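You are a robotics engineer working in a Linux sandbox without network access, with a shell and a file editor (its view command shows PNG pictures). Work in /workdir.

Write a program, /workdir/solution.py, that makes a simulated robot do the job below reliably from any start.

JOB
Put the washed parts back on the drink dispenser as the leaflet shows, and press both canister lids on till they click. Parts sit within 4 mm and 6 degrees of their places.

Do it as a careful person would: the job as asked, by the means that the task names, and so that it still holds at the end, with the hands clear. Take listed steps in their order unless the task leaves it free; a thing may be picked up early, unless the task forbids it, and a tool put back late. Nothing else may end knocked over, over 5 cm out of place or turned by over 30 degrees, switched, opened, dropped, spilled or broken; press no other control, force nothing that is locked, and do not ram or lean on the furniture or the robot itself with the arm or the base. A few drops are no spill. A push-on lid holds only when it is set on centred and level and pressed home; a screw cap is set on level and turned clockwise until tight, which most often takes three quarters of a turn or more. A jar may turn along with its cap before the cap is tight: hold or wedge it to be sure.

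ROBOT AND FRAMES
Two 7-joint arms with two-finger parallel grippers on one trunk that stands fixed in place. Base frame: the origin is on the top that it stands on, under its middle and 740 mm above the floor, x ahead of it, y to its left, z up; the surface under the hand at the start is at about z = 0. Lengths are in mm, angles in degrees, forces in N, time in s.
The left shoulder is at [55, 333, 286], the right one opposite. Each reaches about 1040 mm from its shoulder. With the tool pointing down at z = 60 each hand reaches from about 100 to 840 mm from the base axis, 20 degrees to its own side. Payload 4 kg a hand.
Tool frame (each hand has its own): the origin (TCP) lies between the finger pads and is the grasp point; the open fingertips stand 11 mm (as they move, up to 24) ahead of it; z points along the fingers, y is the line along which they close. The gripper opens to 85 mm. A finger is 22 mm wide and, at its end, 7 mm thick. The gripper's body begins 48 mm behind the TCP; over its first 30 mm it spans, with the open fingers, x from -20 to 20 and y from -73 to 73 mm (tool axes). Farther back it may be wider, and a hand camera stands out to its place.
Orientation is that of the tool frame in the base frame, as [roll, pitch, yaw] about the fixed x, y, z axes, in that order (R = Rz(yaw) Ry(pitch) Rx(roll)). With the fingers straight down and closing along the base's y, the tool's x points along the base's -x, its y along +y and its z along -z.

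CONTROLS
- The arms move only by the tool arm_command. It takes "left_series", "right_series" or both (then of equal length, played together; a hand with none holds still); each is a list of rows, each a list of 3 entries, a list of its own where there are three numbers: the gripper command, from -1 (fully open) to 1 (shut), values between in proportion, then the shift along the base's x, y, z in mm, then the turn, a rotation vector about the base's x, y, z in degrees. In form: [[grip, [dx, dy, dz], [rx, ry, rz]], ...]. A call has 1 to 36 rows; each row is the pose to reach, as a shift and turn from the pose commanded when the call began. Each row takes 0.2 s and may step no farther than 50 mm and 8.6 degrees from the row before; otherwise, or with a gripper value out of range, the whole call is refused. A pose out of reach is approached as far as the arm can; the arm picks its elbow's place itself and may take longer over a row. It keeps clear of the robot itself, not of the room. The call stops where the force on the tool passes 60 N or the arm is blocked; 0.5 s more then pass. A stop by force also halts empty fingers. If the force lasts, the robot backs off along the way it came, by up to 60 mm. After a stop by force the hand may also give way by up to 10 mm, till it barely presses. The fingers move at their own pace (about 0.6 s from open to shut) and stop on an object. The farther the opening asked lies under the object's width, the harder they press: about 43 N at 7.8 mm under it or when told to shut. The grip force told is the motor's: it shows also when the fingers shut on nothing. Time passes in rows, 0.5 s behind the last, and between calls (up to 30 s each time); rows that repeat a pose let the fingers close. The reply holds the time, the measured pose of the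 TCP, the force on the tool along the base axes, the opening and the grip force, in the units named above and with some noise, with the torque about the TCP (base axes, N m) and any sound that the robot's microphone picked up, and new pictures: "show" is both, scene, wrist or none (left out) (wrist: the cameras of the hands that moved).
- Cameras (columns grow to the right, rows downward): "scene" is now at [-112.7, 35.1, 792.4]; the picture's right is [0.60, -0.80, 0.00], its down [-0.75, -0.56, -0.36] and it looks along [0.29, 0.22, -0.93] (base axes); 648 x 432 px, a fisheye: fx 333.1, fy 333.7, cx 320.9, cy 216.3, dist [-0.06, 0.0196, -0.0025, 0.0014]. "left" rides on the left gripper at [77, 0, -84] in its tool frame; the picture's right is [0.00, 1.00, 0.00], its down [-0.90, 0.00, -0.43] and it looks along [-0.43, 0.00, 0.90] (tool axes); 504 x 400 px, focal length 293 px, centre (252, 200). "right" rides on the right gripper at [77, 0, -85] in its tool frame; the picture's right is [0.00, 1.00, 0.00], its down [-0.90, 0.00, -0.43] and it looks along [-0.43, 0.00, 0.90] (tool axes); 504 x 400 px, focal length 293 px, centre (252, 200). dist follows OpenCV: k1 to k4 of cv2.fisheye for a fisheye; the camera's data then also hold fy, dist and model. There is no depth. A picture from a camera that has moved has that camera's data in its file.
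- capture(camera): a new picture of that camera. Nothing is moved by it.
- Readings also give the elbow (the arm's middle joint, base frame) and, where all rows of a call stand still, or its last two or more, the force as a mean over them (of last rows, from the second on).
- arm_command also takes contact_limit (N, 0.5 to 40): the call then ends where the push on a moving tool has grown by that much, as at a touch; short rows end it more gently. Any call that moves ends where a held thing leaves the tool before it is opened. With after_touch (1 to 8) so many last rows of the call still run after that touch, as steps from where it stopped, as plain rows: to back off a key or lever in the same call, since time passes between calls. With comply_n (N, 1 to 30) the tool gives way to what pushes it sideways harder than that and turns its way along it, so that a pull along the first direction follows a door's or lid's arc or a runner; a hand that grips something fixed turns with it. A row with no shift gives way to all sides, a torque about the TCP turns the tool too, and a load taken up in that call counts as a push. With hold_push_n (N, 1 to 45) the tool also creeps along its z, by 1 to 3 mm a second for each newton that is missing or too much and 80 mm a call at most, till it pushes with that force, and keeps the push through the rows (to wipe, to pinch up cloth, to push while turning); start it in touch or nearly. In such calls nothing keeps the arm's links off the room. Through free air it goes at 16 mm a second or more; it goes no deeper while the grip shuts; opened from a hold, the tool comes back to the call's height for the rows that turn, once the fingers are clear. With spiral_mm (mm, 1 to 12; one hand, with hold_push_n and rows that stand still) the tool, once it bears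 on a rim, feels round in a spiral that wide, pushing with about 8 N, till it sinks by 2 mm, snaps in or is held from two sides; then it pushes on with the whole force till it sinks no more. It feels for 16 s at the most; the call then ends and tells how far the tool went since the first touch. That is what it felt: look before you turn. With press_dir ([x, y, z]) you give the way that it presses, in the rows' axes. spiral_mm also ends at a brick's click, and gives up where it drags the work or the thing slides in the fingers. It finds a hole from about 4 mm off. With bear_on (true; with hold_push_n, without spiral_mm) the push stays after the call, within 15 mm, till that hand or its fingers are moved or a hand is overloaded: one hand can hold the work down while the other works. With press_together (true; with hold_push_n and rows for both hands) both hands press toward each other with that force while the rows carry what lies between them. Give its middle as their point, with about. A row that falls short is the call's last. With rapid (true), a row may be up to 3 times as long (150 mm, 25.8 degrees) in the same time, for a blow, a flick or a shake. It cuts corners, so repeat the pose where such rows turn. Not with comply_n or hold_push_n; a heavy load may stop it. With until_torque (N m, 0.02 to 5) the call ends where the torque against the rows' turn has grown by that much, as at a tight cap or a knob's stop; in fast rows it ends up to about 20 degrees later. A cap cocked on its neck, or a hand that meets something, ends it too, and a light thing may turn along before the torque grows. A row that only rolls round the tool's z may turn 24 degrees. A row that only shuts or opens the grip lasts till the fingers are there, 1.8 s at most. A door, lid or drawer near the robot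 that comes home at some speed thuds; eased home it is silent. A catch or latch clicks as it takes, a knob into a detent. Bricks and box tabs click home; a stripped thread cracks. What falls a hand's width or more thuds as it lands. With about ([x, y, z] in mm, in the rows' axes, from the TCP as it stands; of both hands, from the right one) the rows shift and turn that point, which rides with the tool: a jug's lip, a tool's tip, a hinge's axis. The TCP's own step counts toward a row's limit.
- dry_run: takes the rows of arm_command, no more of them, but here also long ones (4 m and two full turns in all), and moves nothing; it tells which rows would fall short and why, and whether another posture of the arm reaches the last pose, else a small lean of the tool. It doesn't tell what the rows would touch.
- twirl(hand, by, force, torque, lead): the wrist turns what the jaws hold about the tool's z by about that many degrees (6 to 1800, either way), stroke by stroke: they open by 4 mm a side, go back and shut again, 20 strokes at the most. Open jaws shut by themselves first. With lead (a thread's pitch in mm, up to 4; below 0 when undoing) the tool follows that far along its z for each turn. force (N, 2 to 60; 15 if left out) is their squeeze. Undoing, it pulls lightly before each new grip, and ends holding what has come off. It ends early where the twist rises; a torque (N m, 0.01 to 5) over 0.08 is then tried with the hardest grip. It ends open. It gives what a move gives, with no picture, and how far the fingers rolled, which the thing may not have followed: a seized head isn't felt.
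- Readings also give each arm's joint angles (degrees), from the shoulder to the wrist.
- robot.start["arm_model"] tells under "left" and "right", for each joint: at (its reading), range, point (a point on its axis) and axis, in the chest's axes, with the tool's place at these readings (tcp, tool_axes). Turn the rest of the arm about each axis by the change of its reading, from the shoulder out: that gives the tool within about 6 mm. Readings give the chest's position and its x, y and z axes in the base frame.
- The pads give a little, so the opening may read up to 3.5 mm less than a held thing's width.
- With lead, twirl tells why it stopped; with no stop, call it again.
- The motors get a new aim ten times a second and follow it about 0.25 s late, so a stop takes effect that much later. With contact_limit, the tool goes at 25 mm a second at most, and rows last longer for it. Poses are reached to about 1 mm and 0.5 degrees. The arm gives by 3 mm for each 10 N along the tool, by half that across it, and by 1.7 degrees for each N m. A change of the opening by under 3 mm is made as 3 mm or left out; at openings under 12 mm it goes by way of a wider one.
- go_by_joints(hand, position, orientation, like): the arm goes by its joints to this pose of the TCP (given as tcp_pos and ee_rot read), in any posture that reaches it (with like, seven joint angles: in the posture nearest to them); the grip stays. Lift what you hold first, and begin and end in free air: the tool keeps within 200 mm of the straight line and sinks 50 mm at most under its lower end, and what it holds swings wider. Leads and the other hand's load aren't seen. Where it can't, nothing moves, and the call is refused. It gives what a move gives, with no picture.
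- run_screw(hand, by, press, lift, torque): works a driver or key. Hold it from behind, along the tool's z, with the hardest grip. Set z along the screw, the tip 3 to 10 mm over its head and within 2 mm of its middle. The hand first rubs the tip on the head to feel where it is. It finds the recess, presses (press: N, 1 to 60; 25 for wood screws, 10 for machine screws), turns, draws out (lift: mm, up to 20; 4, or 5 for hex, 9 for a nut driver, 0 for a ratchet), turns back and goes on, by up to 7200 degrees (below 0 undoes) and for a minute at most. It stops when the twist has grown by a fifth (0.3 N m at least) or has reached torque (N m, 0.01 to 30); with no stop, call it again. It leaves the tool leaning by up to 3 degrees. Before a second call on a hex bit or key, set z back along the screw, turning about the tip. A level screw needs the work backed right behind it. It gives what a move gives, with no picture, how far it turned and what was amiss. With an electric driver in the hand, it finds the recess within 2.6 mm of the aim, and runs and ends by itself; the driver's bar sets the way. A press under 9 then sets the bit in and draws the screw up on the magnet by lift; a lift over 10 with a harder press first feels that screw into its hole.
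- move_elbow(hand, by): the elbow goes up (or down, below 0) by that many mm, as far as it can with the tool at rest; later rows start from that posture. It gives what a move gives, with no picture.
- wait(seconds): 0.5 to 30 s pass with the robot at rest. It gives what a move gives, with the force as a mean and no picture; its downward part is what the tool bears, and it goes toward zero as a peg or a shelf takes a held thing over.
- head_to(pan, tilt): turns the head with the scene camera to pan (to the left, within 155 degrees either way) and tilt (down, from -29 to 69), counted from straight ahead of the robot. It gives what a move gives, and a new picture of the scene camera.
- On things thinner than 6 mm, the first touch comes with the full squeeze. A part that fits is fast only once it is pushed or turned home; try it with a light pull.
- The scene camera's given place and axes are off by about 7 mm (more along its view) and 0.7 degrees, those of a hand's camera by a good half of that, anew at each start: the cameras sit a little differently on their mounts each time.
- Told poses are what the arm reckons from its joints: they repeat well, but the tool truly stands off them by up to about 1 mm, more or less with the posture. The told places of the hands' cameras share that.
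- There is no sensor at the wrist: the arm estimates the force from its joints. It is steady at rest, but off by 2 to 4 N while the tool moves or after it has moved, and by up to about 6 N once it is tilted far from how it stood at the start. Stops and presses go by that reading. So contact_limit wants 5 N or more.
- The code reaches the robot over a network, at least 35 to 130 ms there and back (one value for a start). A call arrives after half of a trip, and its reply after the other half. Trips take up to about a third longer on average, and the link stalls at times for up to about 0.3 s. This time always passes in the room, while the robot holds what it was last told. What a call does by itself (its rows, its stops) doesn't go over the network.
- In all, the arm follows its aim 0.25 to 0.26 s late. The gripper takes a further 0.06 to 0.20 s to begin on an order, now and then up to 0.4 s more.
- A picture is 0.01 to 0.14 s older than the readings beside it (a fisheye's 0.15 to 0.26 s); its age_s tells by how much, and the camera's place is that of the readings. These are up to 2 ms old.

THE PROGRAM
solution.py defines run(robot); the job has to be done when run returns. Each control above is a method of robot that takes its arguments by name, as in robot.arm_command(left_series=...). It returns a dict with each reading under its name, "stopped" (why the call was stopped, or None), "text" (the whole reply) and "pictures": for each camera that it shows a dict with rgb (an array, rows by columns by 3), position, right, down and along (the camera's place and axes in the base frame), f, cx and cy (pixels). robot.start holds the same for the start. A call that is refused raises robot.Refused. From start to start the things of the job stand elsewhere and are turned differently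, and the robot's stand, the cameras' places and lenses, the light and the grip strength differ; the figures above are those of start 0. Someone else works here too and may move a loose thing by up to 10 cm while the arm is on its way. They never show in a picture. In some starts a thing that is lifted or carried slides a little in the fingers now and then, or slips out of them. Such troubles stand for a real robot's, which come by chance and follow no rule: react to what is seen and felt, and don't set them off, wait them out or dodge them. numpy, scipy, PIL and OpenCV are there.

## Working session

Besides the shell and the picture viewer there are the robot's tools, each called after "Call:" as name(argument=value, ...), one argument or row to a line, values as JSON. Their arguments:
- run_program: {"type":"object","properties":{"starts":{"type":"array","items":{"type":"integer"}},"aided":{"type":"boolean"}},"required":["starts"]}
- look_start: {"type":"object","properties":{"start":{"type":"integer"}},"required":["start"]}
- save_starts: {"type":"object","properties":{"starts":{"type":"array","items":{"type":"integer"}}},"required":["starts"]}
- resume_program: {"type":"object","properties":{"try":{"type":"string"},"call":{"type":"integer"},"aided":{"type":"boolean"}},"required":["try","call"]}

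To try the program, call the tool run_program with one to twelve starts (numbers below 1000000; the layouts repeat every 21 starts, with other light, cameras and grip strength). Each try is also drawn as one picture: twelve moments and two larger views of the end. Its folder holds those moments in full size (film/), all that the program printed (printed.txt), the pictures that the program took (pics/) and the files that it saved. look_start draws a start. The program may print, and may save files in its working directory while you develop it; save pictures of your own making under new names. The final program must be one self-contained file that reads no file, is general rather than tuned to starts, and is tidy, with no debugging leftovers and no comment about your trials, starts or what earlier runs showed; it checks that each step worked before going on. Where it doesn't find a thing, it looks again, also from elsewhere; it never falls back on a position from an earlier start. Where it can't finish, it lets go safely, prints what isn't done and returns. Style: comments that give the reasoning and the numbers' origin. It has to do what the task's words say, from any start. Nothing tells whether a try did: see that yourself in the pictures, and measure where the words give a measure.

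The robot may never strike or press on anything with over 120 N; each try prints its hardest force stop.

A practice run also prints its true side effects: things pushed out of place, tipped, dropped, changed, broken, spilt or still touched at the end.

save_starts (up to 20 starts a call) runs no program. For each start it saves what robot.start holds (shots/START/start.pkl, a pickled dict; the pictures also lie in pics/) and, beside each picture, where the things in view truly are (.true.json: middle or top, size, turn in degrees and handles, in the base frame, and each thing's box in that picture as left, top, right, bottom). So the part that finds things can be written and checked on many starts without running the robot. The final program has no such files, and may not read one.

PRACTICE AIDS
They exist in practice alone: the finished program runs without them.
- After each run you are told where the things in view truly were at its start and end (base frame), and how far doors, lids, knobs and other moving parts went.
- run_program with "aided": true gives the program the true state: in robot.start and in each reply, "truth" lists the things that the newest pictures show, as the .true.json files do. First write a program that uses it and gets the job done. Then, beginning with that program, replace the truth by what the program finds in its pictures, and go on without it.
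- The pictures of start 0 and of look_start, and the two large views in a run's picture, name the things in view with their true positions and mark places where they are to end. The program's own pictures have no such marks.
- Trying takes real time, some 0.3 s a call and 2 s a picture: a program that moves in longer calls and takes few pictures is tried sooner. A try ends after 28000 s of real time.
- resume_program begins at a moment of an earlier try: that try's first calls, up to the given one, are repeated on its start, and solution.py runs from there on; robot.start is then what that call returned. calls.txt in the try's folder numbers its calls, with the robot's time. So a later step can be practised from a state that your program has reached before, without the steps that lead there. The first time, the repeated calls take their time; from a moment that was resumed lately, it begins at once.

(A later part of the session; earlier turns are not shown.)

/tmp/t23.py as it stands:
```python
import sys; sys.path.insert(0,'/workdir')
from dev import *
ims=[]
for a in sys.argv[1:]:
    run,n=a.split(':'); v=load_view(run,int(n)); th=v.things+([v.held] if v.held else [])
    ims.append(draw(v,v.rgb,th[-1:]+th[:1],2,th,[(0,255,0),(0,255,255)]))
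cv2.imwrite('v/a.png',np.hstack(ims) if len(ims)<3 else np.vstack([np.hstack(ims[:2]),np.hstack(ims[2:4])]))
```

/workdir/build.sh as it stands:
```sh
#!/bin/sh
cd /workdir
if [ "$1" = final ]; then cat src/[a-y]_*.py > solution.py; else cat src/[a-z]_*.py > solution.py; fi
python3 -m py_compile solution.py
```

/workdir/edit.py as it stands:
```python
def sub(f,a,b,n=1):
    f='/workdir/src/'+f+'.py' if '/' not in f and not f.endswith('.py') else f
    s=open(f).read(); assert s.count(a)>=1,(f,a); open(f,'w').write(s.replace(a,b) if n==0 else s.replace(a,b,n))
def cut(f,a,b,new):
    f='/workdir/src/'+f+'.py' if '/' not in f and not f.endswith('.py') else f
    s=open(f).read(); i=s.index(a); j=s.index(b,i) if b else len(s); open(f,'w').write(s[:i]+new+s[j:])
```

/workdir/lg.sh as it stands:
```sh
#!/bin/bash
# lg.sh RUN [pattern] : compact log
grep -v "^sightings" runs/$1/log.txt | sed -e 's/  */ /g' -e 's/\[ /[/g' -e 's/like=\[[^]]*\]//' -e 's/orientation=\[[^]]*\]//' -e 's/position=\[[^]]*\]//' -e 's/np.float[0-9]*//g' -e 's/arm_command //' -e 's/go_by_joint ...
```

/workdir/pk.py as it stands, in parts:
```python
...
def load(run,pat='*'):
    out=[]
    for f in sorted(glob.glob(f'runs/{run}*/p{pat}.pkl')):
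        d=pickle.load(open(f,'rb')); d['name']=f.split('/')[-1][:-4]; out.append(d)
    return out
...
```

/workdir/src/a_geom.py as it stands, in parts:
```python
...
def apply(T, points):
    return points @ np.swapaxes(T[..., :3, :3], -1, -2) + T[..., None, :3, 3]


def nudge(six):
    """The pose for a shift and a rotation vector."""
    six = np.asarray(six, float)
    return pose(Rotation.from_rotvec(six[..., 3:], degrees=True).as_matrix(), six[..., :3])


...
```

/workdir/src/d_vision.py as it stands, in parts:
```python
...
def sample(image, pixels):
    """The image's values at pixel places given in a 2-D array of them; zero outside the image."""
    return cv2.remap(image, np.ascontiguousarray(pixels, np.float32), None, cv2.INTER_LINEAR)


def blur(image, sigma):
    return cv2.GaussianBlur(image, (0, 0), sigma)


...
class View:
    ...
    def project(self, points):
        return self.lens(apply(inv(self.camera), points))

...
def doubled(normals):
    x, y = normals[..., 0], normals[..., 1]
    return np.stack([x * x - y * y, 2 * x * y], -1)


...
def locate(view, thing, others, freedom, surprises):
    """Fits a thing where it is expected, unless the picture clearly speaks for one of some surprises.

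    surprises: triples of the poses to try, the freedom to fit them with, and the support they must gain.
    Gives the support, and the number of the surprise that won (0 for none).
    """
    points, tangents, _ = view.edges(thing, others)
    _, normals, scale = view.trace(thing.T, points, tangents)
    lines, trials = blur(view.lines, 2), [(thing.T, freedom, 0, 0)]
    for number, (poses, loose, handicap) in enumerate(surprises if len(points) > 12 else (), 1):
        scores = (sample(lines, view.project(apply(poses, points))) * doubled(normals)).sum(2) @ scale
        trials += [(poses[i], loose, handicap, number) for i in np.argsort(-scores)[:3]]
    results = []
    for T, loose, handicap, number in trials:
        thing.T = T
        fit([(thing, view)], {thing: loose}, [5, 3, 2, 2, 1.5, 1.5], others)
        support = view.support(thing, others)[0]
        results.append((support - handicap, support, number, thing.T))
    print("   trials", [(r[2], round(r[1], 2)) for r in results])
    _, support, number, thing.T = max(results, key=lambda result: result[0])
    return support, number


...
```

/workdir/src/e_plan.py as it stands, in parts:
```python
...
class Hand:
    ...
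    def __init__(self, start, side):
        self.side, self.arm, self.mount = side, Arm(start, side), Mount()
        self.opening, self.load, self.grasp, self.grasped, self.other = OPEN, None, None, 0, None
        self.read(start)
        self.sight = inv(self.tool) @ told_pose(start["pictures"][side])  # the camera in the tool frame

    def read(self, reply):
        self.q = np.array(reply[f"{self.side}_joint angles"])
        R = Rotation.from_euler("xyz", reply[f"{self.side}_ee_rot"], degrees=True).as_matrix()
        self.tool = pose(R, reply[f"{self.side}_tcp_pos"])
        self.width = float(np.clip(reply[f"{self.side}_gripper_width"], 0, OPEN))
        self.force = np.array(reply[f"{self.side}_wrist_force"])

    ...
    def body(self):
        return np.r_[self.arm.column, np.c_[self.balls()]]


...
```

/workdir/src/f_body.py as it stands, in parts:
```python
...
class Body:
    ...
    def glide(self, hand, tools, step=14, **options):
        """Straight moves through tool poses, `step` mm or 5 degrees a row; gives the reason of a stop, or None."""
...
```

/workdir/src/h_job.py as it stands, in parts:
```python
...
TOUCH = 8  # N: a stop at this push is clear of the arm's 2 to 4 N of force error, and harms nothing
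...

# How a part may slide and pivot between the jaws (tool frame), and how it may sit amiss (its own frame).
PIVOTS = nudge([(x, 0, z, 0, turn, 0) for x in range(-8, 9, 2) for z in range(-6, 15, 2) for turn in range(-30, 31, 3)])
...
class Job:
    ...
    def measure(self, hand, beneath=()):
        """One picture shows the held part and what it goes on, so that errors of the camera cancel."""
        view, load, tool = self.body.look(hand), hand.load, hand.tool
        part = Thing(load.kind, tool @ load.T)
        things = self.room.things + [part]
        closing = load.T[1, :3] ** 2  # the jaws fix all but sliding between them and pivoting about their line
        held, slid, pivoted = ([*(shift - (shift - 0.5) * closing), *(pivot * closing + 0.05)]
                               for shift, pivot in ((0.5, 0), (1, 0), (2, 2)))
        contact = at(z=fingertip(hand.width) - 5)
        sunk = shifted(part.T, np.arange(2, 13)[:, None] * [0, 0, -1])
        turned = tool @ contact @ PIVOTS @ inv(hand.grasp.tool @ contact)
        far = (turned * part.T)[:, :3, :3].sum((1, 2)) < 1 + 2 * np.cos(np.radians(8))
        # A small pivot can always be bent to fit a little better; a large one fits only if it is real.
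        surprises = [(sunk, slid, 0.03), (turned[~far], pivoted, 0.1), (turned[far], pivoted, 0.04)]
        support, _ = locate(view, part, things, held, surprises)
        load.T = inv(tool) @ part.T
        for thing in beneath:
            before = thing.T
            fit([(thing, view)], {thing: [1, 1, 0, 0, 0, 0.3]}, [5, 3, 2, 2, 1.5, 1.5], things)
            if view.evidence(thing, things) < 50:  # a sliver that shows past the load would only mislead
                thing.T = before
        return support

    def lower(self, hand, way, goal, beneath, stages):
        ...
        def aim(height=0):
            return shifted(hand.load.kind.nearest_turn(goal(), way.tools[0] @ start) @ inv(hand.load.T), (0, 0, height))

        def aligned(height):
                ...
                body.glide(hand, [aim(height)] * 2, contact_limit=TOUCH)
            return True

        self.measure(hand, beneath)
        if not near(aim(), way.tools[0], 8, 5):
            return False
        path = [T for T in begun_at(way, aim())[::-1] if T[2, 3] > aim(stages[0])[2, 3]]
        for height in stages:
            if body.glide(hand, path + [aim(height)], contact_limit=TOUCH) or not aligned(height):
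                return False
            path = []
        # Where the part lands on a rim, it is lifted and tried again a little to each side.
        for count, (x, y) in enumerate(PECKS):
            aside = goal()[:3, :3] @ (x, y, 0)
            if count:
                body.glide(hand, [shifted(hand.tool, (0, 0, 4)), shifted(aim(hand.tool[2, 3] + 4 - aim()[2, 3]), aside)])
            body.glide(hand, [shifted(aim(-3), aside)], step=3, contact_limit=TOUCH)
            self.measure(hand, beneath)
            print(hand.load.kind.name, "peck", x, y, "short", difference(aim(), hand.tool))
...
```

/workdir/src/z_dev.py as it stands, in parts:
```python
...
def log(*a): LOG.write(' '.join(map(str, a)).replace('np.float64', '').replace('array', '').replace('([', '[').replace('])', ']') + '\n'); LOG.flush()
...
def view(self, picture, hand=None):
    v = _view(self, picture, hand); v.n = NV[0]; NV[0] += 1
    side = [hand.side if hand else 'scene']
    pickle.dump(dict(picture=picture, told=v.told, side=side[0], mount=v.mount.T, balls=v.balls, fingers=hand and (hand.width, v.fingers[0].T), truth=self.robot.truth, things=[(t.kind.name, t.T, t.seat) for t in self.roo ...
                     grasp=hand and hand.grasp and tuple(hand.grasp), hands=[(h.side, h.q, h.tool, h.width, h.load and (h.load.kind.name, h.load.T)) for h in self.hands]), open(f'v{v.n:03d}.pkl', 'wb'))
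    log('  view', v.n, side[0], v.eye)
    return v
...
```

```bash
cd /workdir; ./lg.sh 021_start4 | sed -n '/view 127 /,/view 137 /p' | cut -c1-230; python3 /tmp/t23.py 021_start4:130 021_start4:132
```

```text
 view 127 left [374.7 419.8 206.1]
>> below ((0.7264120022424025), (1.0)) [1. -1.1 -0.6 0.7 2. 0.1]
 #371 744s left 9 rows to -0.74 [3. -1.8 -90.6] [0.9 2. 0.2] cl=8 -> [343.3 332.2 52.7] q [-16. 30. -3. 132. -24. 26. -32.] w 74.5 F [0.6 0.4 -0.2] 
 #372 744s capture camera=left 
 view 128 left [379.9 416.7 116. ]
>> below ((0.7760682846992888), (1.0)) [-0.7 -0.2 0.8 1.9 1.2 -0.1]
 #373 745s left 2 rows to -0.74 [-1.1 -0.8 -23.2] [1.6 1.3 -0. ] cl=8 -> [341.2 331.3 29.2] q [-14. 34. -2. 132. -24. 22. -34.] w 74.5 F [0.7 -0.1 1.1] 
 #374 746s capture camera=left 
 view 129 left [378.9 414. 94.2]
>> below ((0.7485894831297241), (1.0)) [-0.3 -0.5 -0.1 0.2 0.3 0. ]
 #375 747s left 4 rows to 1.00 [0. 0. 0.] [0. 0. 0.] -> [341.8 331.6 30. ] q [-13. 34. -2. 132. -24. 23. -34.] w 58.0 F [0. -0.4 1.9] 
 #376 749s left 10 rows to 1.00 [7.4 -6.4 113.1] [0.3 0.2 -0.2] -> [349.7 325. 142.8] q [-6. 16. 5. 124. -15. 47. -46.] w 58.0 F [0.7 -0.1 -1.1] 
 #377 754s J left    -> [424.5 469.6 340.2] q [-23. 11. -2. 88. 0. 81. 42.] w 58.0 F [0.2 -0.4 -0.3] 
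 #378 755s J left    -> [326.8 644.1 314.3] q [-43. 21. 1. 81. 8. 87. 43.] w 58.0 F [-0.2 -0.5 0.1] 
 #379 756s capture camera=left 
 view 130 left [418.1 640.2 378.6]
>> trials [(0, (0.27)), (1, (0.38)), (1, (0.36)), (1, (0.34)), (2, (0.55)), (2, (0.55)), (2, (0.57))]
measure 0.9s sup 0.57 in hand [-0. -11.4 36.2] [-90. 0. -166.2] err ([-9.5, -0.9, -1.3, -0.1], 3) ('dispenser', [-0.3, -1.4, -0. , -0. ]) ('canister', [-0.4, -0.7, -0. , 0.1])
 #380 757s left 1 rows to 1.00 [0.5 -0.1 0.1] [0. -0.1 0.1] -> [328. 643.5 314.3] q [-43. 21. 1. 81. 8. 87. 43.] w 58.0 F [0.2 0.2 0. ] 
 #381 758s J left    -> [350.1 590.2 340. ] q [-43. 11. -1. 88. 0. 81. 42.] w 58.0 F [-0.7 -0.1 0.5] 
 #382 768s J left    -> [312.8 644.9 320.2] q [-56. 8. 5. 97. -14. 69. -114.] w 58.0 F [0.4 -0.5 -0.1] 
 #383 768s capture camera=left 
 view 131 left [219.6 649.1 381.6]
>> trials [(0, (0.6)), (1, (0.61)), (1, (0.37)), (1, (0.33)), (2, (0.61)), (2, (0.6)), (2, (0.6))]
measure 0.6s sup 0.60 in hand [-0.3 -11.2 36.3] [-90. 0. -166.2] err ([9. , -1.5, 0.9, -0.2], 5) ('dispenser', [-0.6, -0.9, -0. , -0. ]) ('canister', [-0.1, -0.8, -0. , -0.1])
 #384 771s left 3 rows to 1.00 [0.9 0.6 -23.9] [0.2 0.1 0.1] cl=8 -> [314. 645.6 296.1] q [-56. 9. 5. 100. -14. 65. -114.] w 58.0 F [1.4 -0.6 -0.5] 
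 #385 771s capture camera=left 
 view 132 left [221.2 648.7 358.2]
>> trials [(0, (0.6)), (1, (0.38)), (1, (0.38)), (1, (0.34)), (2, (0.6)), (2, (0.6)), (2, (0.6))]
measure 0.6s sup 0.60 in hand [-0.4 -11.1 36.3] [-90. -0. -166.2] err ([8.9, -0.7, -0.3, -0.6], 4) ('dispenser', [-0.5, -1.1, -0. , 0.1]) ('canister', [-0.4, -0.9, -0. , -0.1])
 #386 772s left 2 rows to 1.00 [-0.6 -0.1 0.2] [0. -0.3 -0.5] cl=8 -> [313.1 646.2 296.3] q [-56. 9. 5. 101. -15. 64. -113.] w 58.0 F [0. -0.9 0.1] 
 #387 773s capture camera=left 
 view 133 left [219.5 649.9 357.3]
>> trials [(0, (0.6)), (1, (0.6)), (1, (0.38)), (1, (0.34)), (2, (0.6)), (2, (0.59)), (2, (0.59))]
measure 0.6s sup 0.60 in hand [-0.4 -11.1 36.3] [-90. -0. -166.2] err ([9.4, -1. , 1.1, -0.2], 5) ('dispenser', [-0.4, -0.8, -0. , 0. ]) ('canister', [-0.4, -0.9, -0. , -0.3])
 #388 774s left 2 rows to 1.00 [0.4 -0.7 0. ] [-0.3 0.4 -0.1] cl=8 -> [313.7 645. 296.4] q [-56. 9. 5. 100. -15. 65. -112.] w 58.0 F [0.5 0.6 -0.8] 
 #389 774s capture camera=left 
 view 134 left [220.5 650. 357.8]
>> trials [(0, (0.59)), (1, (0.37)), (1, (0.4)), (1, (0.36)), (2, (0.6)), (2, (0.58)), (2, (0.59))]
measure 0.6s sup 0.59 in hand [-0.4 -11.1 36.3] [-90. -0. -166.2] err ([9.8, -1.7, 1.2, -0.7], 5) ('dispenser', [-0.3, -0.8, -0. , 0. ]) ('canister', [-0.4, -1. , -0. , -0.4])
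 #390 776s left 6 rows to 1.00 [-0.1 0.5 -15.1] [0.2 0.1 0.3] cl=8 -> [314.5 645.1 290.4] q [-55. 9. 5. 101. -14. 64. -114.] w 58.0 F [1. -1.1 -1.1] stopped in row 6 (left hand): the force on the tool changed by as much as was ask
 #391 777s capture camera=left 
 view 135 left [221.9 649. 352.8]
>> trials [(0, (0.56)), (1, (0.56)), (1, (0.55)), (1, (0.15)), (2, (0.75)), (2, (0.74)), (2, (0.58))]
measure 0.6s sup 0.75 in hand [-0.2 -1.7 34.7] [-90. -0. -169.7] err ([2. , -1.1, 0.9, -0.1], 3) ('dispenser', [-0.5, -1.3, -0. , 0.1]) ('canister', [0.5, -1.3, -0. , -0.4])
>> canister lid peck 0 0 short [-9.3 0.3 7.7 -0. -3. 0.3]
 #392 778s left 3 rows to 1.00 [-1.4 0.2 29.8] [-0. -0.5 0.2] -> [312.8 645.1 320.6] q [-56. 8. 6. 97. -14. 68. -114.] w 58.0 F [0.3 -0.7 0.2] 
 #393 779s J left    -> [323.8 644.7 319.4] q [-52. 10. 5. 94. -10. 71. -119.] w 58.0 F [0.7 -0.3 -0.1] 
 #394 779s capture camera=left 
 view 136 left [234.9 649.2 386.9]
>> trials [(0, (0.74)), (1, (0.74)), (1, (0.74)), (1, (0.73)), (2, (0.74)), (2, (0.74)), (2, (0.57))]
measure 0.6s sup 0.74 in hand [-0.1 -1.6 34.7] [-90. -0. -169.8] err ([1.3, -0.5, -1.3, -0.4], 0) ('dispenser', [-0.5, -0.8, -0. , 0.1]) ('canister', [0.1, -0.8, -0. , -0.4])
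 #395 781s left 3 rows to 1.00 [-0.3 0.6 -24.7] [0.1 -0.1 0. ] cl=8 -> [323.1 645.5 293.2] q [-52. 11. 5. 98. -11. 66. -118.] w 58.0 F [-1. -0.6 0.4] 
 #396 782s capture camera=left 
 view 137 left [233.8 649.6 360.2]
```

View /workdir/v/a.png

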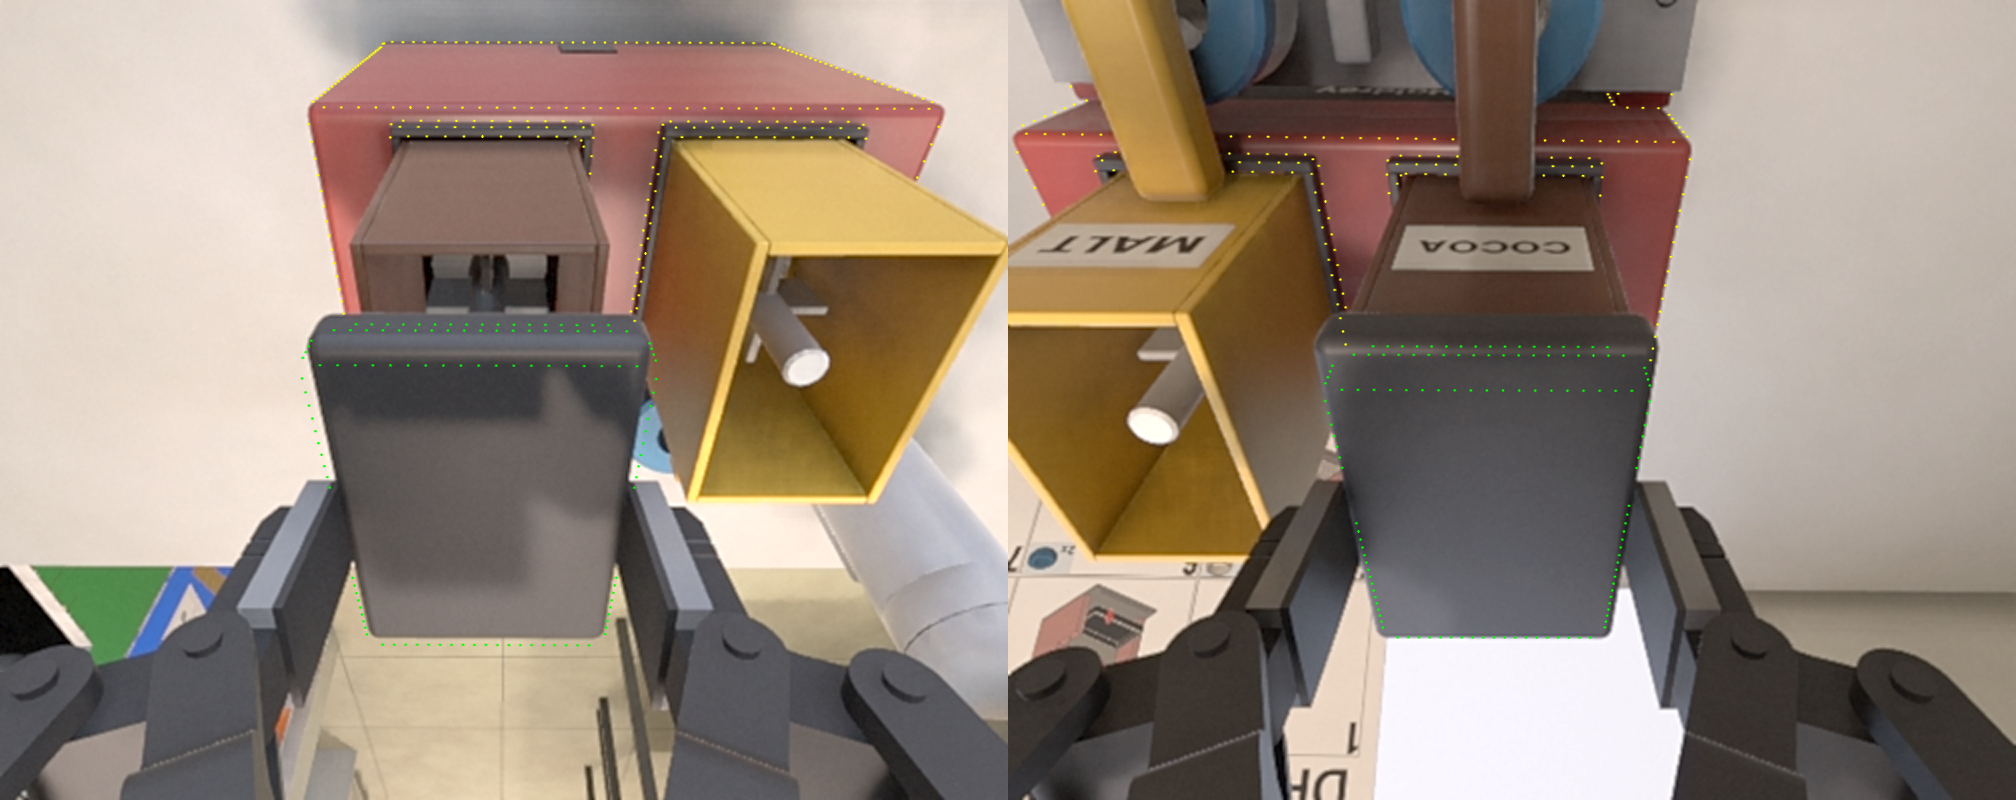

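```bash
cd /workdir; python3 - <<'E'
from edit import *
cut('d_vision','''        scores = (sample(lines, view.project(apply(poses, points)))''','''    results = []''','''        pixels = view.project(apply(poses, points))
        scores = (sample(lines, pixels) * doubled(normals)).sum(2) @ scale
        for _ in range(min(5, len(poses) // 4)):  # the best few that look different
            best = scores.argmax()
            trials.append((poses[best], loose, handicap, number))
            scores[norm(pixels - pixels[best], axis=2).mean(1) < 4] = -np.inf
''')
sub('d_vision','blur(view.lines, 2), [(thing.T','blur(view.lines, 2.5), [(thing.T')
cut('h_job','''        far = (turned''','''        support, _ = locate''','''        # A pivot can always be bent to fit a little better, so it needs a clear lead, or a knock to explain it.
        surprises = [(sunk, slid, 0.03), (turned, pivoted, 0.03 if hand.knocked else 0.1)]
''')
sub('h_job','''        load.T = inv(tool) @ part.T
        for''','''        load.T, hand.knocked = inv(tool) @ part.T, False
        for''')
sub('e_plan','''        self.read(start)
''','''        self.knocked = False  # whether its load has struck something since it was last measured
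        self.read(start)
''')
sub('h_job','''            if body.glide(hand, path + [aim(height)], contact_limit=TOUCH) or not aligned(height):
                return False
''','''            hand.knocked = bool(body.glide(hand, path + [aim(height)], contact_limit=TOUCH))
            if hand.knocked or not aligned(height):
                return False
''')
E
sed -i 's/h=H(); /h=H(); h.knocked=False; /' /tmp/t27.py; time python3 /tmp/t27.py 021_start19 021_start1 021_start4 021_start15
```

```text
288
021_start19 11 drip pan sup 0.47 tilt 2 true 0 change 2 err [-0.6  3.3  2.7]
021_start19 14 drip pan sup 0.54 tilt 23 true 23 change 23 err [-0.3  5.5 33.3]
021_start19 15 drip pan sup 0.56 tilt 6 true 2 change 6 err [  1.5  -0.7 -10.9]
021_start19 16 drip pan sup 0.52 tilt 0 true 7 change 0 err [ 3.2 -0.8 -0.8]
021_start19 17 drip pan sup 0.47 tilt 0 true 7 change 0 err [ 2.8 -1.1 -0.3]
021_start19 18 drip pan sup 0.49 tilt 1 true 6 change 0 err [ 2.9 -1.1 -1.6]
021_start19 26 drip pan sup 0.36 tilt 21 true 20 change 21 err [ 0.1  3.9 30.2]
021_start19 36 drip pan sup 0.25 tilt 0 true 14 change 0 err [ 0.   0.9 22.1]
021_start19 37 drip pan sup 0.28 tilt 0 true 14 change 0 err [ 1.3  0.1 21.8]
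021_start19 38 drip pan sup 0.25 tilt 1 true 14 change 0 err [ 0.5  0.6 21.9]
021_start19 39 drip pan sup 0.34 tilt 0 true 13 change 0 err [ 1.5  1.1 20.9]
021_start19 130 powder rotor sup 0.49 tilt 2 true 0 change 3 err [ 0.2 -0.8  1.2]
021_start4 29 cup grid sup 0.51 tilt 0 true 4 change 0 err [ 1.1 -0.3  6.3]
021_start4 31 cup grid sup 0.50 tilt 0 true 4 change 0 err [ 1.4 -0.1  6.1]
021_start4 89 malt canister sup 0.71 tilt 3 true 3 change 3 err [ 1.5 -0.2  4.2]
021_start4 98 powder rotor sup 0.53 tilt 2 true 0 change 2 err [-0.6 -2.2  1.8]
021_start4 116 powder rotor sup 0.44 tilt 2 true 0 change 2 err [-0.4 -1.8  1.9]
021_start4 130 canister lid sup 0.71 tilt 3 true 3 change 3 err [-1.8 -0.8  0.9]
021_start4 131 canister lid sup 0.60 tilt 0 true 5 change 0 err [ 9.  -1.5  0.9]
021_start4 132 canister lid sup 0.60 tilt 0 true 4 change 0 err [ 8.9 -0.7 -0.3]
021_start4 133 canister lid sup 0.60 tilt 0 true 5 change 0 err [ 9.4 -1.   1.1]
021_start4 134 canister lid sup 0.59 tilt 0 true 5 change 0 err [ 9.8 -1.7  1.2]
021_start4 135 canister lid sup 0.75 tilt 3 true 3 change 4 err [ 2.  -1.1  0.9]
021_start15 107 powder rotor sup 0.48 tilt 5 true 0 change 5 err [ 0.5 -5.9 -7.8]
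021_start15 108 powder rotor sup 0.39 tilt 3 true 3 change 3 err [0.8 1.1 2.6]
real	0m43.586s
user	1m19.854s
sys	0m1.013s
```

```bash
cd /workdir; python3 - <<'E'
from edit import *
cut('h_job','''        turned = tool @ contact''','''        support, _ = locate''','''        tipped, swung = (tool @ contact @ moves @ inv(hand.grasp.tool @ contact) for moves in (TIPS, SWINGS))
        # A pivot can always be bent to fit a little better, so it needs a clear lead, or a knock to explain it.
        surprises = [(sunk, slid, 0.03), (tipped, pivoted, 0.08), (swung, pivoted, 0.03 if hand.knocked else 0.16)]
''')
cut('h_job','''# How a part may slide''','''PERCHES''','''# How a part may slide and pivot between the jaws, a little or a lot (tool frame), and sit amiss (its own frame).
TIPS = nudge([(x, 0, z, 0, turn, 0) for x in range(-3, 4) for z in range(-3, 9) for turn in range(-6, 7, 2)])
SWINGS = nudge([(x, 0, z, 0, turn, 0) for x in range(-8, 9, 2) for z in range(-6, 15, 2) for turn in range(-30, 31, 3)])
''')
sub('d_vision','range(min(5, len(poses) // 4))','range(min(4, len(poses) // 4))')
E
time python3 /tmp/t27.py 021_start19 021_start1 021_start4 021_start15; ./build.sh
```

```text
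288
021_start19 14 drip pan sup 0.54 tilt 23 true 23 change 23 err [-0.3  5.5 33.3]
021_start19 15 drip pan sup 0.56 tilt 6 true 2 change 6 err [  1.5  -0.7 -10.9]
021_start19 16 drip pan sup 0.52 tilt 0 true 7 change 0 err [ 3.2 -0.8 -0.8]
021_start19 17 drip pan sup 0.47 tilt 0 true 7 change 0 err [ 2.8 -1.1 -0.3]
021_start19 18 drip pan sup 0.49 tilt 1 true 6 change 0 err [ 2.9 -1.1 -1.6]
021_start19 26 drip pan sup 0.36 tilt 21 true 20 change 21 err [ 0.1  3.9 30.2]
021_start19 36 drip pan sup 0.25 tilt 0 true 14 change 0 err [ 0.   0.9 22.1]
021_start19 37 drip pan sup 0.28 tilt 0 true 14 change 0 err [ 1.3  0.1 21.8]
021_start19 38 drip pan sup 0.25 tilt 1 true 14 change 0 err [ 0.5  0.6 21.9]
021_start19 39 drip pan sup 0.34 tilt 0 true 13 change 0 err [ 1.5  1.1 20.9]
021_start19 40 drip pan sup 0.49 tilt 2 true 0 change 2 err [ 2.   0.8 -2. ]
021_start19 130 powder rotor sup 0.47 tilt 2 true 0 change 2 err [ 0.2 -1.3 -0.4]
021_start4 12 drip pan sup 0.46 tilt 2 true 1 change 2 err [-0.  -2.2  2.8]
021_start4 29 cup grid sup 0.60 tilt 4 true 4 change 4 err [ 0.3 -0.3  4.9]
021_start4 30 cup grid sup 0.58 tilt 3 true 3 change 3 err [ 1.4 -0.9  4.4]
021_start4 31 cup grid sup 0.50 tilt 0 true 4 change 0 err [ 1.4 -0.1  6.1]
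021_start4 89 malt canister sup 0.71 tilt 3 true 3 change 3 err [ 1.5 -0.2  4.2]
021_start4 116 powder rotor sup 0.41 tilt 2 true 0 change 2 err [-0.4 -1.9  1.3]
021_start4 130 canister lid sup 0.71 tilt 3 true 3 change 3 err [-1.7 -0.9  1. ]
021_start4 131 canister lid sup 0.69 tilt 4 true 5 change 4 err [ 2.  -1.3  2.5]
021_start4 132 canister lid sup 0.70 tilt 4 true 4 change 4 err [ 1.7 -0.5  1.5]
021_start4 133 canister lid sup 0.70 tilt 5 true 5 change 4 err [ 2.3 -0.7  2.7]
021_start4 134 canister lid sup 0.68 tilt 5 true 5 change 5 err [ 2.8 -1.3  2.7]
021_start4 135 canister lid sup 0.75 tilt 3 true 3 change 4 err [ 2.  -1.1  0.9]
021_start15 13 drip pan sup 0.38 tilt 2 true 0 change 2 err [ 0.6 -3.   1.6]
021_start15 95 powder rotor sup 0.43 tilt 2 true 0 change 2 err [ 0.5 -1.7  0.2]
021_start15 107 powder rotor sup 0.54 tilt 2 true 0 change 2 err [ 0.7 -3.9 -3.8]
021_start15 108 powder rotor sup 0.40 tilt 3 true 3 change 3 err [0.7 0.6 2.8]
real	0m53.814s
user	1m39.217s
sys	0m0.992s
```

```bash
cd /workdir; sed -i 's/(tipped, pivoted, 0.08)/(tipped, pivoted, 0.11)/' src/h_job.py; ./build.sh; python3 -c "import ast;ast.parse(open('solution.py').read())"
```

```text
(no output)
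```

Call:
run_program(
  starts=[21,23,24,28,31,32,34,37],
  aided=true,
)

```text
start 21: the program ran to its end; ended at 850 s after 406 calls; force stops 0; side effects: none; picture: runs/022_start21/film.png
truly, at the start (base frame, mm): drip pan middle [199.0, -92.0, 12.0], turned 12.0 degrees; cup grid middle [376.0, -175.0, 11.0], turned -105.0 degrees; bowl bridge middle [435.0, 66.0, 13.0], turned 101.0 degrees; mixing funnel middle [475.0, 389.0, 23.0], turned -139.0 degrees; steam hood middle [229.0, 833.0, 10.0], turned -103.0 degrees; cocoa canister middle [366.0, 490.0, 45.0], turned 93.0 degrees; powder rotor middle [349.0, 664.0, 37.0], turned 2.0 degrees; mixing funnel middle [121.0, 616.0, 23.0], turned -30.0 degrees; steam hood middle [258.0, 656.0, 10.0], turned -124.0 degrees; malt canister middle [185.0, 498.0, 45.0], turned -52.0 degrees; powder rotor middle [407.0, 593.0, 37.0], turned 117.0 degrees; canister lid middle [165.0, 101.0, 10.0], turned -37.0 degrees; canister lid middle [189.0, -250.0, 10.0], turned 43.0 degrees; leaflet middle [625.0, 37.0, 133.0], turned -96.0 degrees; drink dispenser middle [270.0, 300.0, 87.0], turned -90.0 degrees
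truly, at the end (base frame, mm): drip pan middle [219.0, 299.0, 24.0], turned -90.0 degrees; cup grid middle [219.0, 300.0, 38.0], turned -90.0 degrees; bowl bridge middle [238.0, 300.0, 138.0], turned 90.0 degrees; mixing funnel middle [238.0, 345.0, 136.0], turned -124.0 degrees; steam hood middle [239.0, 254.0, 161.0], turned -14.0 degrees; cocoa canister middle [298.0, 345.0, 210.0], turned -90.0 degrees; powder rotor middle [325.0, 255.0, 207.0], turned -90.0 degrees; mixing funnel middle [238.0, 255.0, 136.0], turned 139.0 degrees; steam hood middle [239.0, 346.0, 161.0], turned -154.0 degrees; malt canister middle [299.0, 256.0, 210.0], turned -90.0 degrees; canister lid middle [325.0, 256.0, 259.0], turned -90.0 degrees; canister lid middle [325.0, 345.0, 258.0], turned 90.0 degrees; drink dispenser middle [270.0, 300.0, 87.0], turned -90.0 degrees; leaflet middle [625.0, 37.0, 133.0], turned -96.0 degrees

start 23: the program ran to its end; ended at 617 s after 334 calls; force stops 0; side effects: none; picture: runs/022_start23/film.png
truly, at the start (base frame, mm): drip pan middle [203.0, -80.0, 12.0], turned -31.0 degrees; cup grid middle [190.0, 132.0, 11.0], turned 16.0 degrees; bowl bridge middle [452.0, 263.0, 13.0], turned -91.0 degrees; mixing funnel middle [406.0, 551.0, 23.0], turned -13.0 degrees; steam hood middle [-11.0, 677.0, 10.0], turned 98.0 degrees; cocoa canister middle [238.0, 522.0, 45.0], turned -81.0 degrees; powder rotor middle [495.0, 695.0, 37.0], turned 25.0 degrees; steam hood middle [-9.0, 412.0, 10.0], turned 83.0 degrees; malt canister middle [285.0, 641.0, 45.0], turned -103.0 degrees; powder rotor middle [360.0, 794.0, 37.0], turned 58.0 degrees; canister lid middle [456.0, 65.0, 10.0], turned 68.0 degrees; canister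 lid middle [371.0, -51.0, 10.0], turned 49.0 degrees; drink dispenser middle [270.0, 350.0, 87.0], turned -90.0 degrees; leaflet middle [644.0, 18.0, 133.0], turned -92.0 degrees
truly, at the end (base frame, mm): drip pan middle [220.0, 350.0, 24.0], turned 91.0 degrees; cup grid middle [220.0, 352.0, 38.0], turned 91.0 degrees; bowl bridge middle [236.0, 349.0, 138.0], turned -90.0 degrees; mixing funnel middle [238.0, 394.0, 136.0], turned -14.0 degrees; steam hood middle [238.0, 394.0, 161.0], turned 68.0 degrees; cocoa canister middle [300.0, 396.0, 210.0], turned -90.0 degrees; mixing funnel middle [237.0, 304.0, 136.0], turned 13.0 degrees; steam hood middle [237.0, 304.0, 161.0], turned -68.0 degrees; malt canister middle [300.0, 305.0, 210.0], turned -90.0 degrees; canister lid middle [327.0, 396.0, 258.0], turned 90.0 degrees; canister lid middle [327.0, 305.0, 258.0], turned 90.0 degrees; drink dispenser middle [270.0, 350.0, 87.0], turned -90.0 degrees; leaflet middle [644.0, 18.0, 133.0], turned -92.0 degrees

start 24: the program ran to its end; ended at 671 s after 349 calls; force stops 0; side effects: none; picture: runs/022_start24/film.png
truly, at the start (base frame, mm): drip pan middle [303.0, 250.0, 12.0], turned 1.0 degrees; cup grid middle [330.0, 376.0, 11.0], turned -3.0 degrees; bowl bridge middle [302.0, 484.0, 13.0], turned 2.0 degrees; mixing funnel middle [275.0, 982.0, 23.0], turned 92.0 degrees; steam hood middle [177.0, 815.0, 10.0], turned 131.0 degrees; cocoa canister middle [302.0, 809.0, 45.0], turned -93.0 degrees; powder rotor middle [351.0, 984.0, 37.0], turned 125.0 degrees; mixing funnel middle [428.0, 1019.0, 23.0], turned -9.0 degrees; steam hood middle [91.0, 1029.0, 10.0], turned -79.0 degrees; malt canister middle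 [505.0, 888.0, 45.0], turned 56.0 degrees; powder rotor middle [156.0, 936.0, 37.0], turned 17.0 degrees; canister lid middle [486.0, 195.0, 10.0], turned -37.0 degrees; canister lid middle [111.0, 139.0, 10.0], turned -134.0 degrees; tiffin lid middle [365.0, 2.0, 10.0], turned -90.0 degrees; medium tiffin tin middle [263.0, -95.0, 24.0], turned -90.0 degrees; tiffin handle middle [358.0, -165.0, 21.0], turned -90.0 degrees
truly, at the end (base frame, mm): drip pan middle [270.0, 651.0, 24.0], turned -90.0 degrees; cup grid middle [270.0, 650.0, 38.0], turned 90.0 degrees; bowl bridge middle [287.0, 651.0, 138.0], turned 90.0 degrees; cocoa canister middle [349.0, 696.0, 210.0], turned -90.0 degrees; mixing funnel middle [287.0, 605.0, 136.0], turned -9.0 degrees; steam hood middle [288.0, 606.0, 161.0], turned -124.0 degrees; malt canister middle [347.0, 606.0, 210.0], turned -90.0 degrees; canister lid middle [376.0, 696.0, 258.0], turned 90.0 degrees; canister lid middle [374.0, 606.0, 258.0], turned 90.0 degrees; drink dispenser middle [320.0, 650.0, 87.0], turned -90.0 degrees; leaflet middle [656.0, 398.0, 133.0], turned -92.0 degrees; tiffin handle middle [358.0, -165.0, 21.0], turned -90.0 degrees; medium tiffin tin middle [263.0, -95.0, 24.0], turned -90.0 degrees; tiffin lid middle [365.0, 2.0, 10.0], turned -90.0 degrees

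start 28: the program ran to its end; ended at 844 s after 279 calls; force stops 0; side effects: none; picture: runs/022_start28/film.png
truly, at the start (base frame, mm): drip pan middle [214.0, 173.0, 12.0], turned -6.0 degrees; cup grid middle [228.0, 319.0, 11.0], turned -3.0 degrees; bowl bridge middle [224.0, 430.0, 13.0], turned 172.0 degrees; mixing funnel middle [503.0, 861.0, 23.0], turned -43.0 degrees; cocoa canister middle [233.0, 941.0, 45.0], turned 153.0 degrees; powder rotor middle [236.0, 1082.0, 37.0], turned 56.0 degrees; mixing funnel middle [52.0, 832.0, 23.0], turned -100.0 degrees; malt canister middle [461.0, 612.0, 45.0], turned 3.0 degrees; powder rotor middle [101.0, 1031.0, 37.0], turned -128.0 degrees; canister lid middle [412.0, 166.0, 10.0], turned -91.0 degrees; canister lid middle [153.0, 31.0, 10.0], turned -100.0 degrees; tiffin lid middle [315.0, -48.0, 10.0], turned -90.0 degrees; drink dispenser middle [270.0, 600.0, 87.0], turned -90.0 degrees; medium tiffin tin middle [213.0, -145.0, 24.0], turned -90.0 degrees; tiffin handle middle [308.0, -215.0, 21.0], turned -90.0 degrees
truly, at the end (base frame, mm): drip pan middle [220.0, 599.0, 24.0], turned 90.0 degrees; cup grid middle [228.0, 319.0, 11.0], turned -3.0 degrees; bowl bridge middle [224.0, 430.0, 13.0], turned 172.0 degrees; mixing funnel middle [503.0, 861.0, 23.0], turned -43.0 degrees; cocoa canister middle [233.0, 941.0, 45.0], turned 153.0 degrees; powder rotor middle [236.0, 1082.0, 37.0], turned 56.0 degrees; mixing funnel middle [52.0, 832.0, 23.0], turned -100.0 degrees; steam hood middle [435.0, 967.0, 10.0], turned -77.0 degrees; malt canister middle [461.0, 612.0, 45.0], turned 3.0 degrees; powder rotor middle [101.0, 1031.0, 37.0], turned -128.0 degrees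; canister lid middle [412.0, 166.0, 10.0], turned -91.0 degrees; canister lid middle [153.0, 31.0, 10.0], turned -100.0 degrees; drink dispenser middle [270.0, 600.0, 87.0], turned -90.0 degrees; tiffin lid middle [315.0, -48.0, 10.0], turned -90.0 degrees; tiffin handle middle [308.0, -215.0, 21.0], turned -90.0 degrees; leaflet middle [654.0, 349.0, 133.0], turned -90.0 degrees

start 31: the program ran to its end; ended at 647 s after 357 calls; force stops 0; side effects: none; picture: runs/022_start31/film.png
truly, at the start (base frame, mm): drip pan middle [298.0, -150.0, 12.0], turned 0.0 degrees; cup grid middle [296.0, -22.0, 11.0], turned -2.0 degrees; bowl bridge middle [402.0, 90.0, 13.0], turned 2.0 degrees; mixing funnel middle [157.0, 705.0, 23.0], turned 65.0 degrees; steam hood middle [563.0, 366.0, 10.0], turned 99.0 degrees; cocoa canister middle [258.0, 415.0, 45.0], turned -91.0 degrees; powder rotor middle [517.0, 587.0, 37.0], turned 113.0 degrees; mixing funnel middle [304.0, 763.0, 23.0], turned 89.0 degrees; malt canister middle [294.0, 572.0, 45.0], turned 155.0 degrees; powder rotor middle [397.0, 708.0, 37.0], turned -177.0 degrees; canister lid middle [462.0, -15.0, 10.0], turned 57.0 degrees; canister lid middle [118.0, -147.0, 10.0], turned -106.0 degrees; leaflet middle [662.0, -71.0, 133.0], turned -89.0 degrees; drink dispenser middle [320.0, 250.0, 87.0], turned -90.0 degrees
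truly, at the end (base frame, mm): drip pan middle [270.0, 250.0, 24.0], turned 90.0 degrees; cup grid middle [269.0, 250.0, 38.0], turned 89.0 degrees; bowl bridge middle [287.0, 251.0, 138.0], turned -90.0 degrees; mixing funnel middle [288.0, 206.0, 136.0], turned -129.0 degrees; steam hood middle [288.0, 296.0, 161.0], turned 84.0 degrees; cocoa canister middle [349.0, 295.0, 210.0], turned -91.0 degrees; mixing funnel middle [287.0, 296.0, 136.0], turned 28.0 degrees; steam hood middle [289.0, 206.0, 161.0], turned 123.0 degrees; malt canister middle [348.0, 205.0, 210.0], turned -90.0 degrees; canister lid middle [375.0, 205.0, 258.0], turned 90.0 degrees; canister lid middle [376.0, 295.0, 258.0], turned 89.0 degrees; drink dispenser middle [320.0, 250.0, 87.0], turned -90.0 degrees; leaflet middle [662.0, -71.0, 133.0], turned -89.0 degrees; tiffin lid middle [365.0, -398.0, 10.0], turned -90.0 degrees

start 32: the program ran to its end; ended at 902 s after 464 calls; force stops 0; side effects: none; picture: runs/022_start32/film.png
truly, at the start (base frame, mm): drip pan middle [235.0, 219.0, 12.0], turned -11.0 degrees; cup grid middle [227.0, 372.0, 11.0], turned 1.0 degrees; bowl bridge middle [345.0, 481.0, 13.0], turned -174.0 degrees; mixing funnel middle [598.0, 874.0, 23.0], turned -43.0 degrees; steam hood middle [107.0, 848.0, 10.0], turned -26.0 degrees; cocoa canister middle [306.0, 819.0, 45.0], turned -82.0 degrees; mixing funnel middle [257.0, 1020.0, 23.0], turned 64.0 degrees; malt canister middle [88.0, 651.0, 45.0], turned -92.0 degrees; powder rotor middle [461.0, 1110.0, 37.0], turned 91.0 degrees; canister lid middle [131.0, 81.0, 10.0], turned 22.0 degrees; canister lid middle [438.0, 318.0, 10.0], turned -26.0 degrees; tiffin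 lid middle [365.0, 2.0, 10.0], turned -90.0 degrees; medium tiffin tin middle [263.0, -95.0, 24.0], turned -90.0 degrees; tiffin handle middle [358.0, -165.0, 21.0], turned -90.0 degrees; deep tiffin tin middle [263.0, -232.0, 28.0], turned -90.0 degrees; drink dispenser middle [320.0, 650.0, 87.0], turned -90.0 degrees
truly, at the end (base frame, mm): drip pan middle [269.0, 650.0, 24.0], turned -90.0 degrees; bowl bridge middle [287.0, 651.0, 138.0], turned -90.0 degrees; steam hood middle [288.0, 696.0, 161.0], turned -116.0 degrees; cocoa canister middle [349.0, 696.0, 210.0], turned -90.0 degrees; mixing funnel middle [287.0, 696.0, 136.0], turned 6.0 degrees; malt canister middle [348.0, 604.0, 210.0], turned -90.0 degrees; canister lid middle [375.0, 604.0, 258.0], turned 90.0 degrees; canister lid middle [376.0, 696.0, 258.0], turned 90.0 degrees; drink dispenser middle [320.0, 650.0, 87.0], turned -90.0 degrees; leaflet middle [632.0, 265.0, 133.0], turned -84.0 degrees; tiffin handle middle [358.0, -165.0, 21.0], turned -90.0 degrees; tiffin lid middle [365.0, 2.0, 10.0], turned -90.0 degrees; medium tiffin tin middle [263.0, -95.0, 24.0], turned -90.0 degrees; leaflet middle [612.0, -400.0, 133.0], turned -90.0 degrees; deep tiffin tin middle [263.0, -232.0, 28.0], turned -90.0 degrees

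start 34: the program ran to its end; ended at 199 s after 69 calls; force stops 0; side effects: none; picture: runs/022_start34/film.png
truly, at the start (base frame, mm): drip pan middle [217.0, -55.0, 12.0], turned -2.0 degrees; cup grid middle [232.0, 67.0, 11.0], turned 4.0 degrees; bowl bridge middle [295.0, 172.0, 13.0], turned -3.0 degrees; mixing funnel middle [270.0, 816.0, 23.0], turned 86.0 degrees; steam hood middle [21.0, 540.0, 10.0], turned 158.0 degrees; cocoa canister middle [284.0, 545.0, 45.0], turned -94.0 degrees; powder rotor middle [516.0, 427.0, 37.0], turned -175.0 degrees; mixing funnel middle [367.0, 786.0, 23.0], turned -174.0 degrees; steam hood middle [56.0, 757.0, 10.0], turned -179.0 degrees; malt canister middle [456.0, 715.0, 45.0], turned -171.0 degrees; powder rotor middle [314.0, 682.0, 37.0], turned -74.0 degrees; canister lid middle [354.0, -168.0, 10.0], turned -7.0 degrees; canister lid middle [197.0, -231.0, 10.0], turned -150.0 degrees; leaflet middle [591.0, 50.0, 133.0], turned -103.0 degrees; drink dispenser middle [270.0, 350.0, 87.0], turned -90.0 degrees
truly, at the end (base frame, mm): drip pan middle [220.0, 349.0, 24.0], turned 90.0 degrees; cup grid middle [154.0, 37.0, 11.0], turned 4.0 degrees; bowl bridge middle [295.0, 172.0, 13.0], turned -3.0 degrees; mixing funnel middle [270.0, 816.0, 23.0], turned 86.0 degrees; steam hood middle [21.0, 540.0, 10.0], turned 158.0 degrees; cocoa canister middle [284.0, 545.0, 45.0], turned -94.0 degrees; powder rotor middle [516.0, 427.0, 37.0], turned -175.0 degrees; mixing funnel middle [367.0, 786.0, 23.0], turned -174.0 degrees; steam hood middle [56.0, 757.0, 10.0], turned -179.0 degrees; malt canister middle [456.0, 715.0, 45.0], turned -171.0 degrees; powder rotor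 middle [314.0, 682.0, 37.0], turned -74.0 degrees; canister lid middle [354.0, -168.0, 10.0], turned -7.0 degrees; canister lid middle [197.0, -231.0, 10.0], turned -150.0 degrees; drink dispenser middle [270.0, 350.0, 87.0], turned -90.0 degrees; leaflet middle [591.0, 50.0, 133.0], turned -103.0 degrees; tiffin lid middle [315.0, -298.0, 10.0], turned -90.0 degrees

start 37: the program ran to its end; ended at 874 s after 461 calls; force stops 0; side effects: none; picture: runs/022_start37/film.png
truly, at the start (base frame, mm): drip pan middle [220.0, 222.0, 12.0], turned -11.0 degrees; cup grid middle [271.0, 376.0, 11.0], turned 5.0 degrees; bowl bridge middle [296.0, 490.0, 13.0], turned 3.0 degrees; mixing funnel middle [88.0, 761.0, 23.0], turned 148.0 degrees; steam hood middle [409.0, 1078.0, 10.0], turned -10.0 degrees; cocoa canister middle [479.0, 890.0, 45.0], turned -106.0 degrees; powder rotor middle [166.0, 931.0, 37.0], turned 37.0 degrees; mixing funnel middle [605.0, 888.0, 23.0], turned 27.0 degrees; steam hood middle [317.0, 1081.0, 10.0], turned 6.0 degrees; malt canister middle [306.0, 884.0, 45.0], turned -91.0 degrees; powder rotor middle [450.0, 993.0, 37.0], turned 113.0 degrees; canister lid middle [456.0, 184.0, 10.0], turned 146.0 degrees; canister lid middle [151.0, 61.0, 10.0], turned 24.0 degrees; tiffin lid middle [365.0, 2.0, 10.0], turned -90.0 degrees; drink dispenser middle [320.0, 650.0, 87.0], turned -90.0 degrees; tiffin handle middle [358.0, -165.0, 21.0], turned -90.0 degrees
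truly, at the end (base frame, mm): drip pan middle [271.0, 651.0, 24.0], turned 90.0 degrees; cup grid middle [270.0, 651.0, 38.0], turned 89.0 degrees; bowl bridge middle [287.0, 650.0, 138.0], turned 90.0 degrees; mixing funnel middle [287.0, 696.0, 136.0], turned 147.0 degrees; cocoa canister middle [348.0, 694.0, 210.0], turned -90.0 degrees; steam hood middle [288.0, 696.0, 161.0], turned -10.0 degrees; malt canister middle [350.0, 606.0, 210.0], turned -90.0 degrees; canister lid middle [375.0, 694.0, 258.0], turned -90.0 degrees; canister lid middle [377.0, 606.0, 259.0], turned 90.0 degrees; leaflet middle [659.0, 450.0, 133.0], turned -81.0 degrees; drink dispenser middle [320.0, 650.0, 87.0], turned -90.0 degrees
```

```bash
cd /workdir; ls runs/022_start21 | grep -v pkl; cat > sm.sh <<'E'
#!/bin/bash
# sm.sh RUNPREFIX : troubles of each start
for d in runs/$1_start*; do echo "== $d"; grep -E "^>>|REFUSED|Error|Traceback" $d/log.txt | grep -v -E "trials|below|sits|peck 0 0 short|^>> pressed .* 1$" | sed -e 's/position.*like.*}//' | cut -c1-150 | uniq -c | head -${2:-14}; done
E
chmod +x sm.sh; ./sm.sh 022; grep -h "pressed" runs/022_start{21,37}/log.txt
```

```text
calls.txt
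film
film.png
log.txt
pics
printed.txt
solution.py
== runs/022_start21
      2 >> the cup grid is not where it was
      1 >> the cup grid slipped out
      1 >> the steam hood slipped out
      1 >> All parts are in place.
== runs/022_start23
      1 >> the cup grid is not where it was
      1 >> All parts are in place.
== runs/022_start24
      1 >> All parts are in place.
== runs/022_start28
     12 >> the cup grid is not where it was
      1 >> Not done: cup grid, bowl bridge, mixing funnel, mixing funnel, steam hood, steam hood, cocoa canister, malt canister, powder rotor, powder rotor, c
== runs/022_start31
      1 >> the powder rotor is not where it was
      1 >> All parts are in place.
== runs/022_start32
      2 >> the drip pan slipped out
      2 >> the mixing funnel is not where it was
      1 >> the cocoa canister slipped out
      1 >> All parts are in place.
== runs/022_start34
      2 >> the cup grid is not where it was
     10 >> no grasp takes the cup grid to its place
      1 >> Not done: cup grid, bowl bridge, mixing funnel, mixing funnel, steam hood, steam hood, cocoa canister, malt canister, powder rotor, powder rotor, c
== runs/022_start37
      4 >> the cup grid is not where it was
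      2 >> the bowl bridge is not where it was
      1 >> powder rotor peck 1.5 0 short [-0.1 -1.   3.2 -0.3 -0.1  0.4]
      1 >> powder rotor peck -1.5 0 short [-0.1 -0.   2.6  0.1  0.2 -0.4]
      1 >> powder rotor peck 0 1.5 short [ 0.7 -0.4  2.7  0.3 -0.2 -0. ]
      1 >> powder rotor peck 0 -1.5 short [-0.3 -0.1  2.6 -0.   0.2 -0.1]
      1 >> powder rotor peck 1.5 1.5 short [ 0.6 -0.8  2.4  0.  -0.3  0.1]
      2 >> the canister lid slipped out
      1 >> All parts are in place.
>> pressed [-9.   1.5 32.8] 1
>> pressed [-0.2 -3.  19.4] 1
>> pressed [-0.7 -0.6 21.2] 1
>> pressed [-5.1 -4.7 28.5] 1
```

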